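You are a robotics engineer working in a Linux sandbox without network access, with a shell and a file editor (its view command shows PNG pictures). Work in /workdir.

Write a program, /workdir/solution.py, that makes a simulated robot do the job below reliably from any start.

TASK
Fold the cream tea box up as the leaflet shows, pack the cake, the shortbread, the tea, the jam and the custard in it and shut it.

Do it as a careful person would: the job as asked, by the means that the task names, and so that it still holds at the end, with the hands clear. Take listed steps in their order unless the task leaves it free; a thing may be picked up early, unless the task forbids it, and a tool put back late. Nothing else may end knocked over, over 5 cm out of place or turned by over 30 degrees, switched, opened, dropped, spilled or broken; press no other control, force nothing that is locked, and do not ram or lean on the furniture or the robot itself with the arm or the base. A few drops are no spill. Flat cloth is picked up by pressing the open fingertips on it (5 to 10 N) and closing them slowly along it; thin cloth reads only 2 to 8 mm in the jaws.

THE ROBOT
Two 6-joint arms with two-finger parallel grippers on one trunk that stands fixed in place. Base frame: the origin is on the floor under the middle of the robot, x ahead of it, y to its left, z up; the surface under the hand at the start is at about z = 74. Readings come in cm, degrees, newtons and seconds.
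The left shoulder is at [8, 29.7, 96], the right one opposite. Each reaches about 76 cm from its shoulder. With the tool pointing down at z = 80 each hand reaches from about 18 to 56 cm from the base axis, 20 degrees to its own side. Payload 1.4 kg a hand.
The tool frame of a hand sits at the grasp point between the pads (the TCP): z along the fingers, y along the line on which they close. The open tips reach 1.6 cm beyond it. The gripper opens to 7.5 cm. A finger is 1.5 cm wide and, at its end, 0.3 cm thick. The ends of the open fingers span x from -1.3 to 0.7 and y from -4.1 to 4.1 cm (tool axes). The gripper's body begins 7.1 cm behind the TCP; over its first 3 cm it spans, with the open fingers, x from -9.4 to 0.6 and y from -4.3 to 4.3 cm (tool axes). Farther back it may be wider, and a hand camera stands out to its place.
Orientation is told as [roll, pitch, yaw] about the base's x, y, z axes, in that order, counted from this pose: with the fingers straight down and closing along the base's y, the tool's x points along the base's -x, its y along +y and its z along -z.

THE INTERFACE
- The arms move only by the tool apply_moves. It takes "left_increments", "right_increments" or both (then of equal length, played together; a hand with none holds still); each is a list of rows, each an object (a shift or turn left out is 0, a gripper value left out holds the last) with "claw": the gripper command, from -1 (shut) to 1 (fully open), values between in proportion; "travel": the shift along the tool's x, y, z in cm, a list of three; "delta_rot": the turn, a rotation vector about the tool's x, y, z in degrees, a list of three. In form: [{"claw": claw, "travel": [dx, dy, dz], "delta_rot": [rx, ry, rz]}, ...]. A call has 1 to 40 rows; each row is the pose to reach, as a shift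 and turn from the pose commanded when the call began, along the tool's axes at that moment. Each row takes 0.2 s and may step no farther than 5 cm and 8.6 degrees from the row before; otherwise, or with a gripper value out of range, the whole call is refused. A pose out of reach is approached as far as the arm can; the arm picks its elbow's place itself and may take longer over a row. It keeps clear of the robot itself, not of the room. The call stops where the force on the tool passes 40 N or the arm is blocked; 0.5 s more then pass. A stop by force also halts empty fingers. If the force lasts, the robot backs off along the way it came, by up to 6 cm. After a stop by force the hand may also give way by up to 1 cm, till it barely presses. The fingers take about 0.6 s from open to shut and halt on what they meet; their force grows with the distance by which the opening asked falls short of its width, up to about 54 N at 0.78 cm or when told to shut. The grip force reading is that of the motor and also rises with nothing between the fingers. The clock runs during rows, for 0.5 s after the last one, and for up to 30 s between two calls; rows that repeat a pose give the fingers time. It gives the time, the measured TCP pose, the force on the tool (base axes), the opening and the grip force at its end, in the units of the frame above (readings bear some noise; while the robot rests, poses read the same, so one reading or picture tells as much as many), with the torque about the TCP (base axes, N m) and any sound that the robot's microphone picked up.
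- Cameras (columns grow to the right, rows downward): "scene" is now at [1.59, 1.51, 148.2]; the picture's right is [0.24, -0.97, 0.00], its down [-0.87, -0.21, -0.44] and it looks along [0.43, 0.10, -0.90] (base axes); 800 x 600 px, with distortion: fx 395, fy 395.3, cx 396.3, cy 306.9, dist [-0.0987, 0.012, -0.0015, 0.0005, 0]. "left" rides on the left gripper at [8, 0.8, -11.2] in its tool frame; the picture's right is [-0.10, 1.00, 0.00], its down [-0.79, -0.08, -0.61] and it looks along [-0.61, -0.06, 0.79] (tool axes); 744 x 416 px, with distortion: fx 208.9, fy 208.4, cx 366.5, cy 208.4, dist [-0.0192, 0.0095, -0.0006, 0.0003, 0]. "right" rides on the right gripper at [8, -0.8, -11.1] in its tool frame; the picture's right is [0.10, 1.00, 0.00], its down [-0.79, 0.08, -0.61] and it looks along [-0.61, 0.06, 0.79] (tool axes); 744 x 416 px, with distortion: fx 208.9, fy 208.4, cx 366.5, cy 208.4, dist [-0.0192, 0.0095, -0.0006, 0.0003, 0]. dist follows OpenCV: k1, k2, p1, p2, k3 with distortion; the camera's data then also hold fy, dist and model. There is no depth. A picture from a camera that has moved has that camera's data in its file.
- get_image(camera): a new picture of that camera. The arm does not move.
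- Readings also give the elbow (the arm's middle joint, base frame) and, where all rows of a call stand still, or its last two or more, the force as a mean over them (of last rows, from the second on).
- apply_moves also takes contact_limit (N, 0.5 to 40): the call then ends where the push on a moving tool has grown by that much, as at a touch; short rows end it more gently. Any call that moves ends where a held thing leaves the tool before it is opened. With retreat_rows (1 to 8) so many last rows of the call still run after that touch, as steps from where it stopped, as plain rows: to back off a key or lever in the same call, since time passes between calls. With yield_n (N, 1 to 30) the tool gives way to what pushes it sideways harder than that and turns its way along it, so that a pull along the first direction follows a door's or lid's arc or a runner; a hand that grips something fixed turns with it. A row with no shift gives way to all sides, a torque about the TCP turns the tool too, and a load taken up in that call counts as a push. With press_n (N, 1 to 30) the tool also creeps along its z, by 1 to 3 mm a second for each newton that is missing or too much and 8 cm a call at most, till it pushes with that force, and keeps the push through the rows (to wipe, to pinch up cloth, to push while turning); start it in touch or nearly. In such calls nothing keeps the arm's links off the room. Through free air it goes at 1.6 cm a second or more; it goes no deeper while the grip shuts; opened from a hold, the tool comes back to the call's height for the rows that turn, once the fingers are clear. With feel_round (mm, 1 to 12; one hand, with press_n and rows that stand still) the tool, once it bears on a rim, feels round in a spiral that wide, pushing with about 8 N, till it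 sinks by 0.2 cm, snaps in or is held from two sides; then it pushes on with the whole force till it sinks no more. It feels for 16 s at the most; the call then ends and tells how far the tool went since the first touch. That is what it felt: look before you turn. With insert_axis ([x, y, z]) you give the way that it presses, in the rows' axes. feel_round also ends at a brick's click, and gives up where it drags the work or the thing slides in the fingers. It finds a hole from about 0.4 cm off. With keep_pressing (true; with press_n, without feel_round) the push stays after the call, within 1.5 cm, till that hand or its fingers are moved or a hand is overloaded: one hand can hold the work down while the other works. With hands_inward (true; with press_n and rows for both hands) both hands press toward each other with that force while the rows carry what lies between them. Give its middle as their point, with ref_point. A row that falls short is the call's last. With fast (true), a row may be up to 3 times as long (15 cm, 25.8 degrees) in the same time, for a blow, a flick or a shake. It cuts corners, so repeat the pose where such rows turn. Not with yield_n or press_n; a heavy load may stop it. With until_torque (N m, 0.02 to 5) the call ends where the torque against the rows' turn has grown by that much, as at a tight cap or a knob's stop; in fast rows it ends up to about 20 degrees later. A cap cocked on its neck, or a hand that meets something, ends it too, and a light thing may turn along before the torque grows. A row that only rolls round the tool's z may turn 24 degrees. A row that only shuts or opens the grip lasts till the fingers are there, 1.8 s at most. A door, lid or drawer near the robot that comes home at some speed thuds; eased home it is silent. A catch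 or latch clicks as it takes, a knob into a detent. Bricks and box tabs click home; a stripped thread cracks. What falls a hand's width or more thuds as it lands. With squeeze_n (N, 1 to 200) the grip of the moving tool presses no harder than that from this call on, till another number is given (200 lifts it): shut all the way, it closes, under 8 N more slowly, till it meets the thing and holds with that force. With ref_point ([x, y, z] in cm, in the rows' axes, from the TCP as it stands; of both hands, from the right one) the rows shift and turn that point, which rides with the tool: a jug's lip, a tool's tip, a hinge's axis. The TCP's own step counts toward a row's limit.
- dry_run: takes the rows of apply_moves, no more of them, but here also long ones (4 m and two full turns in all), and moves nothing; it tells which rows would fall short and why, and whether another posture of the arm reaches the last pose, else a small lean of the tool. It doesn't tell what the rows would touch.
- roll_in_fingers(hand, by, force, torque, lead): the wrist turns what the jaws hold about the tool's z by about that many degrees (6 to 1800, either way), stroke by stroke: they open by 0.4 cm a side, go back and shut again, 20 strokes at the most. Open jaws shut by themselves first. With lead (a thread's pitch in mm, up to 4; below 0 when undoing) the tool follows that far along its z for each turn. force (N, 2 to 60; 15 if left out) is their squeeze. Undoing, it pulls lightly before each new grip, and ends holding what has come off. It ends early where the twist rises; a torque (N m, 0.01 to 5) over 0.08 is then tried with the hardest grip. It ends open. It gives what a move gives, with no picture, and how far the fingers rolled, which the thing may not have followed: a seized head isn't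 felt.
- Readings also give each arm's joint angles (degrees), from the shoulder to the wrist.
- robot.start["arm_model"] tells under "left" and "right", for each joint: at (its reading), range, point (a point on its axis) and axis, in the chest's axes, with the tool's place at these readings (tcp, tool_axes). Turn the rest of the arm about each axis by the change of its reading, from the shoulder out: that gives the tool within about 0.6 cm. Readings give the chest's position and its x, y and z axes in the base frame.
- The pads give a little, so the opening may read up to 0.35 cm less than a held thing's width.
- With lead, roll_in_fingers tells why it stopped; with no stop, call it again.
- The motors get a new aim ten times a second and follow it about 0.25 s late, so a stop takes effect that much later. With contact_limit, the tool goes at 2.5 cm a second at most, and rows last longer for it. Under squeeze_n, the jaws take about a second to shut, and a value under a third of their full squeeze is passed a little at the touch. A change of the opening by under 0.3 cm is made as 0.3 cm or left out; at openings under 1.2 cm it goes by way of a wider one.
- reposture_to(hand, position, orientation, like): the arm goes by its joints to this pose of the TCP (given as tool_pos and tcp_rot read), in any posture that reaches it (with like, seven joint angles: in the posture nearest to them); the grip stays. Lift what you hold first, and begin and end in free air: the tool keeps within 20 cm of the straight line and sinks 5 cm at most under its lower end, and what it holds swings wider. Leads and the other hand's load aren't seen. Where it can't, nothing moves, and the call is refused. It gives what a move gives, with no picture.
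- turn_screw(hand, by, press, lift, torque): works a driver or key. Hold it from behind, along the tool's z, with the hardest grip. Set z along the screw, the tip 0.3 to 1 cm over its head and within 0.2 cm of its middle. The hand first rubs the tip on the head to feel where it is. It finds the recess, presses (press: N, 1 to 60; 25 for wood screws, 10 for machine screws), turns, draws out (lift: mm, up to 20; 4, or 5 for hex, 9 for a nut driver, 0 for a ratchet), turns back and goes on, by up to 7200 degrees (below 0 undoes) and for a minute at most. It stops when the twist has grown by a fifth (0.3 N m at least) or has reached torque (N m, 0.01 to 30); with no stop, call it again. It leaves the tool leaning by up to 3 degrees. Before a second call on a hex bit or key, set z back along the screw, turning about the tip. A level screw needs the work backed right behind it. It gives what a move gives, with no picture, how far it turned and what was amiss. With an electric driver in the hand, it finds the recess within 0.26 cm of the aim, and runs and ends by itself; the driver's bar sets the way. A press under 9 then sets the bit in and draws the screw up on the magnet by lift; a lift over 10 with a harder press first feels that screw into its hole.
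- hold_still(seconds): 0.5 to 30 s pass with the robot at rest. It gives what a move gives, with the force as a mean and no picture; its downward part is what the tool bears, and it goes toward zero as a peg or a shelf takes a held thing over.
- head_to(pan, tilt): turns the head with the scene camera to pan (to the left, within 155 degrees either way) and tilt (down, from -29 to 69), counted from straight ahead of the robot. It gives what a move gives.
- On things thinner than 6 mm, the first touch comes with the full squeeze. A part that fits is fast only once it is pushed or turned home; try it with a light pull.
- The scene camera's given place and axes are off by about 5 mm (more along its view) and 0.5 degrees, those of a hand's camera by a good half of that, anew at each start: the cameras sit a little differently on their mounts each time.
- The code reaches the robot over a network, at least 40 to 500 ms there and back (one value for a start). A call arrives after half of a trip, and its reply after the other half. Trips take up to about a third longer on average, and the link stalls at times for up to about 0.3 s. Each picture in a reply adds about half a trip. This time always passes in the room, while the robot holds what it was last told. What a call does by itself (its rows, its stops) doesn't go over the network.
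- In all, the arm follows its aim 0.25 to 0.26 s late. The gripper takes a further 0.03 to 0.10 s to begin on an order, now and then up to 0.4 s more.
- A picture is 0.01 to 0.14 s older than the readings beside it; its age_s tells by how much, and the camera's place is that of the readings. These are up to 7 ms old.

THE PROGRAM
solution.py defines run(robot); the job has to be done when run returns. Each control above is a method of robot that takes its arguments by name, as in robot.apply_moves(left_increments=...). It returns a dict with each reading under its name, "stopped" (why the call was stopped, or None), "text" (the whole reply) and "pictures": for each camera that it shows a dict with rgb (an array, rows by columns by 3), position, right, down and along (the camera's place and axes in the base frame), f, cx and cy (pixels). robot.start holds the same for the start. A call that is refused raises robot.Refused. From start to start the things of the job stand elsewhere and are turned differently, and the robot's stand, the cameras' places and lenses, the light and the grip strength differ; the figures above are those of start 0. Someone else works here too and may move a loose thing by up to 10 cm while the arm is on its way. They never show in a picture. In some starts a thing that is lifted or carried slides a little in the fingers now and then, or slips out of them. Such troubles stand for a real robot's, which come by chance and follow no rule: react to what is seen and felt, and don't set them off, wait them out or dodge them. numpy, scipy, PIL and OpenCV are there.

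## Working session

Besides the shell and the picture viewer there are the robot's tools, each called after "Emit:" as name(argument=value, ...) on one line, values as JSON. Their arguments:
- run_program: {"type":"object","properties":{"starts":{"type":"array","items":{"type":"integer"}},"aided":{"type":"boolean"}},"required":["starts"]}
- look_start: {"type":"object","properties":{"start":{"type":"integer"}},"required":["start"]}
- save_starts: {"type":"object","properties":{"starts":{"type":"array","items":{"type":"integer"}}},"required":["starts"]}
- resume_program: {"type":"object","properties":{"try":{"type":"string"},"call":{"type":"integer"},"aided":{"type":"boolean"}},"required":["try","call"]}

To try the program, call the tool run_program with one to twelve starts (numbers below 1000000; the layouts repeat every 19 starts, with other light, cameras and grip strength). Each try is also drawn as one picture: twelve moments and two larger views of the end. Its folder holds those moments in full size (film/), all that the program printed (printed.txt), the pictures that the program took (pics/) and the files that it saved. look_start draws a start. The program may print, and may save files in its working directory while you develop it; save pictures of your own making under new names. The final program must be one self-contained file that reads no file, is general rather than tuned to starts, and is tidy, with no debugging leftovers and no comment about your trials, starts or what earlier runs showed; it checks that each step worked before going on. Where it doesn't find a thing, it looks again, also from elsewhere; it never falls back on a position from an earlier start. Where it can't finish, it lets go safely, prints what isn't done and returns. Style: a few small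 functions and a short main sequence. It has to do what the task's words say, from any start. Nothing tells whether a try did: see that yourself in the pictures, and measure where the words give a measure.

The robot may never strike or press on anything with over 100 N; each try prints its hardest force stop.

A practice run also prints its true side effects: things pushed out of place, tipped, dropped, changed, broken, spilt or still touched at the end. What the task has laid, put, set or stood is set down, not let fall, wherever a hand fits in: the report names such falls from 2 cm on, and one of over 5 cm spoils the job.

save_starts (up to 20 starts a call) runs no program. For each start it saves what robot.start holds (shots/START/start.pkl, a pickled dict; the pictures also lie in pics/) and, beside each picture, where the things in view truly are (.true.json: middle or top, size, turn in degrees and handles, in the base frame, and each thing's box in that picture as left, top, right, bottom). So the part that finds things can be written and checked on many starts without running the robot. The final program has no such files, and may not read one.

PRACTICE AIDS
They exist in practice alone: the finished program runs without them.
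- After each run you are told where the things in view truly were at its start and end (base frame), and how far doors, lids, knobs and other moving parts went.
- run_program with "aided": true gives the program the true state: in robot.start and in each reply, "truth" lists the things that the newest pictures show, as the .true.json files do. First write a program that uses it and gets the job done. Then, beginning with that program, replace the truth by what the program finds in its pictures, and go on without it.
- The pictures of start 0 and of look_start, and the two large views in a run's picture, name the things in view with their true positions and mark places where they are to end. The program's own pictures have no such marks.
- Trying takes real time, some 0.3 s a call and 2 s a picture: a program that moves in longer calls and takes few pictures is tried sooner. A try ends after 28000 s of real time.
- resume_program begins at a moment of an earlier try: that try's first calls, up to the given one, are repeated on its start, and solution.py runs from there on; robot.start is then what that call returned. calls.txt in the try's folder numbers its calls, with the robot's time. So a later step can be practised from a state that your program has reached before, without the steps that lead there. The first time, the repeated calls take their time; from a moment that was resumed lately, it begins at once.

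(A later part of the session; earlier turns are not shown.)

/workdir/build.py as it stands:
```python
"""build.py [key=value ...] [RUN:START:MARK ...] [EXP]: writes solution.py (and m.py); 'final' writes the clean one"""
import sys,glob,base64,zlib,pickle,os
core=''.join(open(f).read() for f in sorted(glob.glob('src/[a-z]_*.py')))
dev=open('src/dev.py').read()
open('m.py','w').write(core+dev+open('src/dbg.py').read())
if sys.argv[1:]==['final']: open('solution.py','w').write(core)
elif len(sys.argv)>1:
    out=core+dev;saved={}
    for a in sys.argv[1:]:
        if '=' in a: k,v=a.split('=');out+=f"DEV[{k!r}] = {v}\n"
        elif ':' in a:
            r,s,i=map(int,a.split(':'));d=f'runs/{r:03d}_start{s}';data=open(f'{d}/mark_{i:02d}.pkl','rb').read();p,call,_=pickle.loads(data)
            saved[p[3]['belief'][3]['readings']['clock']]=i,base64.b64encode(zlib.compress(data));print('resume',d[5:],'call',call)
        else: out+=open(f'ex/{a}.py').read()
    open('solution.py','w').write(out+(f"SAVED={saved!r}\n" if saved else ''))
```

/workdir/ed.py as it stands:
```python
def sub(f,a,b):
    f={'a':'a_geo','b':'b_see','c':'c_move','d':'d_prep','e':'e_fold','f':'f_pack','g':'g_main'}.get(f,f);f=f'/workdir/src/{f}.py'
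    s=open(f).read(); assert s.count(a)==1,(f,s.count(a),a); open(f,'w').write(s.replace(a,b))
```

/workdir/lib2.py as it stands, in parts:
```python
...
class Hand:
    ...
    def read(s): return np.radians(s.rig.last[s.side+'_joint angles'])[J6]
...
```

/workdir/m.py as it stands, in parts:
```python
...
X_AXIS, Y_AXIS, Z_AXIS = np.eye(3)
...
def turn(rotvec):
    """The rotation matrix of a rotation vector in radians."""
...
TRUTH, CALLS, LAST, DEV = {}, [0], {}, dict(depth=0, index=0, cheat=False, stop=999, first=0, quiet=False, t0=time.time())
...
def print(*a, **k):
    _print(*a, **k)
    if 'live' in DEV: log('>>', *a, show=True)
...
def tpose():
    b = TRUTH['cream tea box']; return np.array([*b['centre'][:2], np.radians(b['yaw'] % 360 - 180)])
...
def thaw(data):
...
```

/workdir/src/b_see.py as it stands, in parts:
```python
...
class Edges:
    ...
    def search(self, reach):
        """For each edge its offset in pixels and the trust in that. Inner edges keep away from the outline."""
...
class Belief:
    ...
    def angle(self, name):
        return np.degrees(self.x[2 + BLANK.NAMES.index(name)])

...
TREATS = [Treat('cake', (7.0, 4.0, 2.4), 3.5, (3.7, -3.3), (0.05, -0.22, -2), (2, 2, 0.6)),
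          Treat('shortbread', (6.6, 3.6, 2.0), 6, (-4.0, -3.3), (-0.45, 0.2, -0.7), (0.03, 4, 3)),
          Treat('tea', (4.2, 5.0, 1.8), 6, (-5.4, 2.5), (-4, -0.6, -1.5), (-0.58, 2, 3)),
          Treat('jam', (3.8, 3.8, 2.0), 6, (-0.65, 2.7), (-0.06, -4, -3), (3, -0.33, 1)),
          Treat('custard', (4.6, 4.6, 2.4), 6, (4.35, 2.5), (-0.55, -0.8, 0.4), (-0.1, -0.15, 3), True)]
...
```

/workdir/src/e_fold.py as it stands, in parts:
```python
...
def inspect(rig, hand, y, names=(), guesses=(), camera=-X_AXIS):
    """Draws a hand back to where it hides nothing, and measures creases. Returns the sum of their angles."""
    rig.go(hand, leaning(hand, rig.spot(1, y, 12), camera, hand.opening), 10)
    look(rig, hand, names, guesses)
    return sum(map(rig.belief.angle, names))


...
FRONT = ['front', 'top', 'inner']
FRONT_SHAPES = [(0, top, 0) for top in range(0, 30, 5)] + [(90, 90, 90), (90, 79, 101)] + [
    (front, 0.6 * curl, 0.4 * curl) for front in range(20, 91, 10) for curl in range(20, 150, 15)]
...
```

View /workdir/runs/082_start55/film.png

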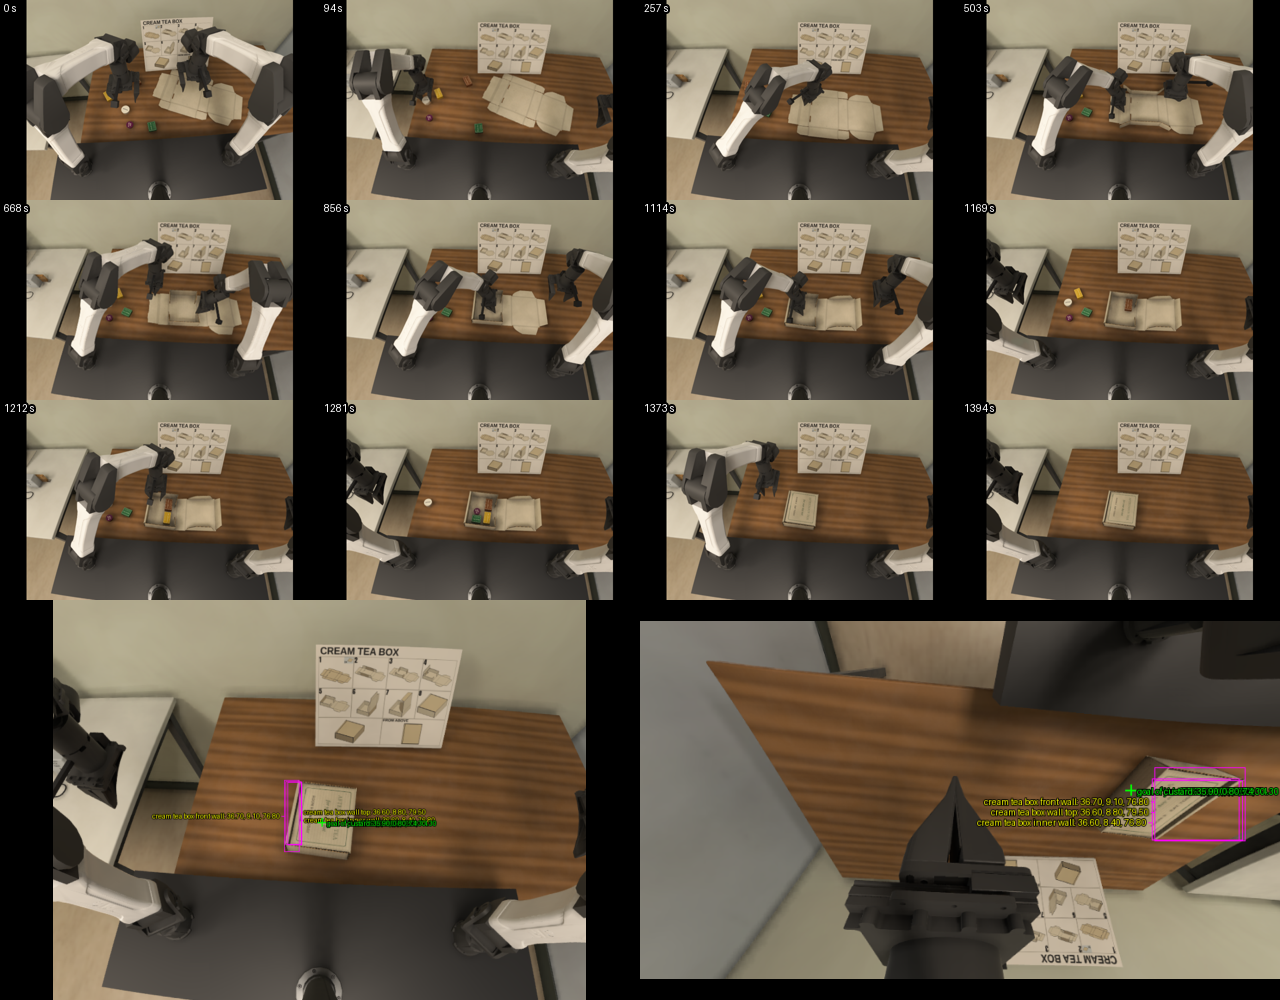

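```bash
cd /workdir && for s in 51 63; do grep -B7 -A1 "fingers are empty" runs/082_start$s/moves.log | sed 's/ tips.* F / F /' | cut -c1-170; echo; done; cat > t35.py <<'E'
"""last true angles and places"""
import sys,glob,re
for d in sorted(sum([glob.glob(f'runs/{int(r):03d}_start*') for r in sys.argv[1:]],[])):
    T=open(d+'/moves.log').read(); o=[]
    body='\n'.join(l.split('|')[-1] for l in T.split('\n') if '|' in l)
    for k in ('LW','RW','flap','lid','back','LS','RS','LBE','RBE'):
        m=re.findall(r'\b'+k+r':(-?\d+)',body); o.append(f'{k}:{m[-1] if m else "-"}')
    for k in ('cak','sho','tea','jam','cus'):
        m=re.findall(k+r' \[([^\]]*)\] ?(tilt\d+)?',body); o.append(f'{k} {m[-1][0].split()[2]}{m[-1][1]}')
    print(d[5:],*o)
E
python3 t35.py 79 82
```

```text
28 close_look+5 l aim [21.3 7.9 4.5] F [-2. 3. -0.] w 7.5 0.1 |
29 close_look+5 l aim [21.3 7.9 4.5] F [-7. 9. 0.] w 7.5 0.0 |
32 pick+7 l aim [21. 7.6 4.1] F [-1. 2. 2.] w 7.5 0.0 |
33 pick+8 l aim [21. 7.6 2.1] F [-7. 7. 0.] w 7.5 0.0 |
34 pick+8 l aim [21. 7.6 0.6] F [-5. 6. 0.] w 7.5 0.0 |
35 pick+12 l aim [21. 7.6 0.6] F [2. -1. 2.] w 3.91 5.7 |
36 put+12 l aim [20.4 8.4 4.1] F [7. -7. -1.] w 3.95 0.4 | cak [54.2 13.4 78.2] tilt2
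>> Stopped while trying to set the cake aside: the fingers are empty
38 let_go+7 l aim [19.1 9.9 12.] F [0. -0. -3.] w 1.5 0.1 | cak [54. 13.4 75.2] 
--
656 close_look+5 l aim [2.1 32.1 4.2] F [-3. -0. 2.] w 7.5 0.0 |
657 close_look+5 l aim [2.1 32.1 4.2] F [1. 0. 1.] w 7.5 0.0 |
660 pick+8 l aim [2.1 32.1 1.9] F [1. -1. 3.] w 7.5 0.0 |
661 pick+8 l aim [2.1 32.1 0.4] F [0. 1. 2.] w 7.5 0.0 |
662 pick+12 l aim [2.1 32.1 0.4] F [-1. -1. 3.] w 3.53 7.1 |
 !! 663 put+12 stopped in row 3 (left hand): the held thing left the tool
664 put+12 l aim [2.1 32.1 6.7] F [1. -0. -3.] w 1.03 0.0 | sho [40.3 32.9 75.] 
>> Stopped while trying to pack the shortbread: the fingers are empty
666 let_go+7 l aim [2.1 32.1 12.] F [-1. -1. -2.] w 1.5 0.0 |

31 pick+8 l aim [-6.5 29.6 1.9] F [-0. 0. 1.] w 7.5 0.0 |
32 pick+8 l aim [-6.5 29.6 0.4] F [0. -0. 1.] w 7.5 0.1 |
33 pick+12 l aim [-6.5 29.6 0.4] F [1. -1. 3.] w 3.71 6.3 |
34 put+12 l aim [-6.5 29.6 4.1] F [-1. 0. -2.] w 3.75 1.1 | jam [38.3 12.9 78.7] tilt2
 !! 35 put+14 stopped in row 2 (left hand): the held thing left the tool
37 put+14 l aim [-16.8 45.5 4.1] F [-4. -1. 1.] w 0.08 0.1 | jam [41.2 11. 75.] 
38 put+14 l aim [-16.8 45.5 4.1] F [2. -0. -1.] w 0.08 0.0 |
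>> Stopped while trying to set the jam aside: the fingers are empty
40 let_go+7 l aim [-16.8 45.5 12.] F [-0. -1. -2.] w 1.55 0.0 |

079_start11 LW:93 RW:98 flap:89 lid:91 back:87 LS:88 RS:90 LBE:90 RBE:90 cak 75.5 sho 75.3 tea 75.2 jam 75.3 cus 75.5
079_start18 LW:94 RW:96 flap:88 lid:92 back:88 LS:92 RS:89 LBE:92 RBE:90 cak 75.5 sho 75.6tilt1 tea 75.2 jam 75.3 cus 75.5
079_start19 LW:94 RW:95 flap:85 lid:95 back:88 LS:92 RS:90 LBE:91 RBE:89 cak 75.5 sho 75.3 tea 75.2 jam 75.3 cus 75.5
079_start23 LW:100 RW:94 flap:89 lid:90 back:88 LS:92 RS:90 LBE:90 RBE:90 cak 75.5 sho 75.3 tea 75.2 jam 75.3 cus 75.5
079_start39 LW:96 RW:97 flap:86 lid:94 back:89 LS:89 RS:90 LBE:91 RBE:90 cak 75.5 sho 75.3 tea 75.2 jam 75.3 cus 75.5
079_start40 LW:98 RW:95 flap:88 lid:92 back:88 LS:88 RS:89 LBE:89 RBE:89 cak 75.5 sho 75.3 tea 75.2 jam 75.3 cus 75.5
079_start41 LW:104 RW:96 flap:89 lid:90 back:88 LS:90 RS:90 LBE:90 RBE:91 cak 75.5 sho 75.3 tea 75.2 jam 75.3 cus 75.5
079_start43 LW:- RW:- flap:- lid:- back:- LS:- RS:- LBE:- RBE:- cak 75.2tilt1 sho 75.1tilt1 tea 74.9 jam 75. cus 75.2
079_start45 LW:93 RW:96 flap:88 lid:92 back:89 LS:92 RS:90 LBE:90 RBE:91 cak 75.5 sho 75.3 tea 75.2 jam 75.3 cus 75.5
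079_start46 LW:92 RW:97 flap:89 lid:90 back:87 LS:90 RS:89 LBE:90 RBE:89 cak 75.5 sho 75.3 tea 75.2 jam 75.3 cus 75.5
082_start47 LW:94 RW:95 flap:89 lid:90 back:87 LS:92 RS:92 LBE:92 RBE:91 cak 75.5 sho 75.3 tea 75.2 jam 75.3 cus 75.5
082_start48 LW:92 RW:96 flap:86 lid:94 back:88 LS:89 RS:90 LBE:90 RBE:89 cak 75.5 sho 75.3 tea 75.2 jam 75.3 cus 75.5
082_start50 LW:99 RW:94 flap:89 lid:90 back:86 LS:90 RS:90 LBE:90 RBE:91 cak 75.5 sho 75.3 tea 75.2 jam 75.3 cus 75.5
082_start51 LW:96 RW:95 flap:89 lid:91 back:87 LS:88 RS:90 LBE:89 RBE:89 cak 75.5 sho 75.3 tea 75.2 jam 75.3 cus 75.5
082_start52 LW:93 RW:98 flap:86 lid:94 back:87 LS:89 RS:90 LBE:90 RBE:90 cak 75.5 sho 75.3 tea 75.2 jam 75.3 cus 75.5
082_start53 LW:96 RW:98 flap:88 lid:92 back:88 LS:90 RS:89 LBE:92 RBE:92 cak 75.5 sho 75.5tilt3 tea 75.2 jam 75.3 cus 75.5
082_start54 LW:- RW:- flap:- lid:- back:0 LS:90 RS:89 LBE:99 RBE:99 cak 75.2 sho 75.tilt1 tea 75.tilt2 jam 75. cus 75.2
082_start55 LW:96 RW:95 flap:85 lid:95 back:88 LS:92 RS:90 LBE:92 RBE:90 cak 75.5 sho 75.3 tea 75.2 jam 75.3 cus 75.5
082_start62 LW:99 RW:96 flap:89 lid:89 back:88 LS:92 RS:89 LBE:90 RBE:91 cak 75.5 sho 75.3 tea 75.2 jam 75.3 cus 75.5
082_start63 LW:98 RW:97 flap:90 lid:90 back:87 LS:92 RS:91 LBE:92 RBE:92 cak 75.5 sho 75.3 tea 75.2 jam 75.3 cus 75.5
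```

```bash
cd /workdir && cat > t36.py <<'E'
"""treats in the box frame before shutting"""
import sys,glob; from m import *
for d in sorted(sum([glob.glob(f'runs/{int(r):03d}_start*') for r in sys.argv[1:]],[])):
    fs=sorted(glob.glob(d+'/mark_40.pkl'))
    if not fs: continue
    rig,c,tr=thaw(open(fs[0],'rb').read()); TRUTH.clear(); TRUTH.update(tr); p=tpose(); o=[]
    for t in TREATS:
        x=TRUTH[t.name]; l=(np.array(x['centre'])-[*p[:2],74])@turn(Z_AXIS*p[2])
        o.append(f"{t.name[:3]} {l[0]-t.berth[0]:.1f},{l[1]-t.berth[1]:.1f},{l[2]-t.size[2]/2:.1f}"+(f" T{x['tilt']}" if x['tilt'] else ''))
    print(d[5:],*o)
print(TRUTH['cake'], TRUTH['cream tea box'])
E
OMP_NUM_THREADS=1 python3 t36.py 79 82
```

```text
079_start11 cak -0.1,-0.0,0.3 sho 0.1,-0.1,0.3 tea 0.4,-0.2,0.3 jam 0.2,-0.3,0.3 cus 0.4,-0.1,0.3
079_start18 cak 0.9,0.0,0.3 sho 0.3,0.1,0.3 tea 0.5,0.0,0.3 jam 0.0,0.0,0.3 cus 0.3,0.0,0.3
079_start19 cak 0.1,0.2,0.3 sho 0.5,0.1,0.3 tea 0.1,0.1,0.3 jam 0.3,0.2,0.3 cus 0.1,0.2,0.3
079_start23 cak -0.0,0.2,0.3 sho 0.3,0.3,0.3 tea 0.5,0.3,0.3 jam 0.6,0.2,0.3 cus 0.3,0.1,0.3
079_start39 cak 0.7,0.5,0.3 sho 0.3,0.2,0.3 tea 0.6,0.2,0.3 jam 0.0,0.3,0.3 cus 0.2,0.5,0.3
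079_start40 cak 0.0,0.1,0.3 sho 0.2,-0.1,0.3 tea 0.2,0.1,0.3 jam 0.3,0.1,0.3 cus 0.2,0.0,0.3
079_start41 cak 0.3,0.2,0.3 sho -0.0,-0.0,0.3 tea 0.2,-0.1,0.3 jam -0.3,-0.0,0.3 cus 0.1,0.0,0.3
079_start45 cak -0.1,0.2,0.3 sho 0.1,0.1,0.3 tea 0.5,0.0,0.3 jam 0.1,0.2,0.3 cus 0.0,0.2,0.3
079_start46 cak 0.4,0.2,0.3 sho -0.2,0.0,0.3 tea 0.5,0.0,0.3 jam 0.0,0.1,0.3 cus 0.3,0.1,0.3
082_start47 cak 0.0,0.1,0.3 sho 0.3,0.1,0.3 tea 0.5,-0.1,0.3 jam -0.1,-0.0,0.3 cus 0.2,0.0,0.3
082_start48 cak 0.0,0.0,0.3 sho 0.1,0.1,0.3 tea 0.0,0.0,0.3 jam 0.1,-0.0,0.3 cus -0.0,0.1,0.3
082_start50 cak -0.1,-0.0,0.3 sho 0.4,0.0,0.3 tea 0.1,0.1,0.3 jam 0.1,-0.0,0.3 cus 0.0,0.1,0.3
082_start51 cak 0.3,0.3,0.3 sho 0.2,0.1,0.3 tea 0.4,0.0,0.3 jam 0.0,0.0,0.3 cus 0.2,0.4,0.3
082_start52 cak -0.2,0.3,0.3 sho 0.2,0.1,0.3 tea 0.4,0.0,0.3 jam 0.1,0.1,0.3 cus 0.1,0.4,0.3
082_start53 cak 0.5,0.0,0.3 sho 0.2,0.1,0.3 tea 0.4,0.1,0.3 jam -0.0,0.3,0.3 cus 0.0,0.2,0.3
082_start55 cak 0.6,0.1,0.3 sho 0.3,0.2,0.3 tea 0.3,0.1,0.3 jam -0.2,0.0,0.3 cus -0.1,0.2,0.3
082_start62 cak 0.3,0.1,0.3 sho 0.4,0.1,0.3 tea 0.5,0.1,0.3 jam 0.4,-0.0,0.3 cus 0.4,0.1,0.3
082_start63 cak 0.3,0.0,0.3 sho 0.3,0.1,0.3 tea 0.1,0.0,0.3 jam 0.2,0.2,0.3 cus -0.2,0.1,0.3
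{'name': 'cake', 'centre': [39.8, -3.2, 75.5], 'size': [7.0, 4.0, 2.4], 'yaw': 178.0, 'tilt': 0, 'foot_top_z': [74.3, 76.7], 'call': 750} {'name': 'cream tea box', 'centre': [35.9, 0.2, 74.1], 'size': [19.3, 16.3, 0.3], 'yaw': 178.0, 'tilt': 0, 'foot_top_z': [74.0, 74.3], 'call': 750}
```

```bash
cd /workdir && python3 - <<'E'
import glob,re
for f in sorted(glob.glob('runs/0[78][0-9]_*/moves.log')):
    L=open(f).read().split('\n')
    for i,l in enumerate(L):
        if l.startswith('>>') and 'fingers are empty' in l:
            seg=[m for m in L[max(0,i-9):i+2] if '|' in m and re.search(r'\|.*(cak|sho|tea|jam|cus)',m)]
            print(f[5:16],l[27:50],'::',' ; '.join(m.split()[1]+m.split('|')[1].strip() for m in seg[-3:])[:170])
E
```

```text
077_start17 pack the cake: the fing :: 
077_start19 set the shortbread asid :: put+10sho [33.7 17.5 75.]
077_start19 set the shortbread asid :: put+10sho [34.4 17.2 75.]
077_start19 set the shortbread asid :: pick+12sho [34.3 17.5 75.] ; put+10sho [35.2 17.1 79.] tilt1 ; let_go+7sho [29.6 20.4 75.]
077_start19 pack the shortbread: th :: pick+12sho [29.7 20.7 75.] ; put+10sho [30.3 20.3 81.3] tilt1 ; let_go+7sho [32.7 12. 75.]
077_start19 set the shortbread asid :: 
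077_start19 set the shortbread asid :: pick+12[35.7 -0.6 -1.] sho [32.4 10.1 75.]
079_start43 set the custard aside:  :: put+18cak [37.7 40.2 75.2] tilt1 ; pick+12cus [71.9 6.9 75.2]
080_start3/ set the tea aside: the  :: put+12tea [39.4 29.4 78.7] ; put+18tea [39.8 29.4 78.4] tilt1 ; put+18tea [39.4 29.4 74.9]
082_start51 set the cake aside: the :: put+12cak [54.2 13.4 78.2] tilt2 ; let_go+7cak [54. 13.4 75.2]
082_start51 pack the shortbread: th :: put+12sho [40.3 32.9 75.]
082_start63 set the jam aside: the  :: put+12jam [38.3 12.9 78.7] tilt2 ; put+14jam [41.2 11. 75.]
```

```bash
cd /workdir && cat > e1.py <<'E'
from ed import sub
sub('e', """        return inspect(rig, hand, 16, FRONT, FRONT_SHAPES) > 220 and belief.angle('front') > 84
""", """        rolled_over = inspect(rig, hand, 16, FRONT, FRONT_SHAPES) > 220
        return belief.angle('front') > 84 and (rolled_over or rig.clicks)
""")
sub('f', "((-3.5, 5.3), (1.4, 4.6)))", "((-3.5, 5.0), (1.4, 4.3)))")
E
python3 e1.py; python3 build.py cheat=0
```

```text
(no output)
```

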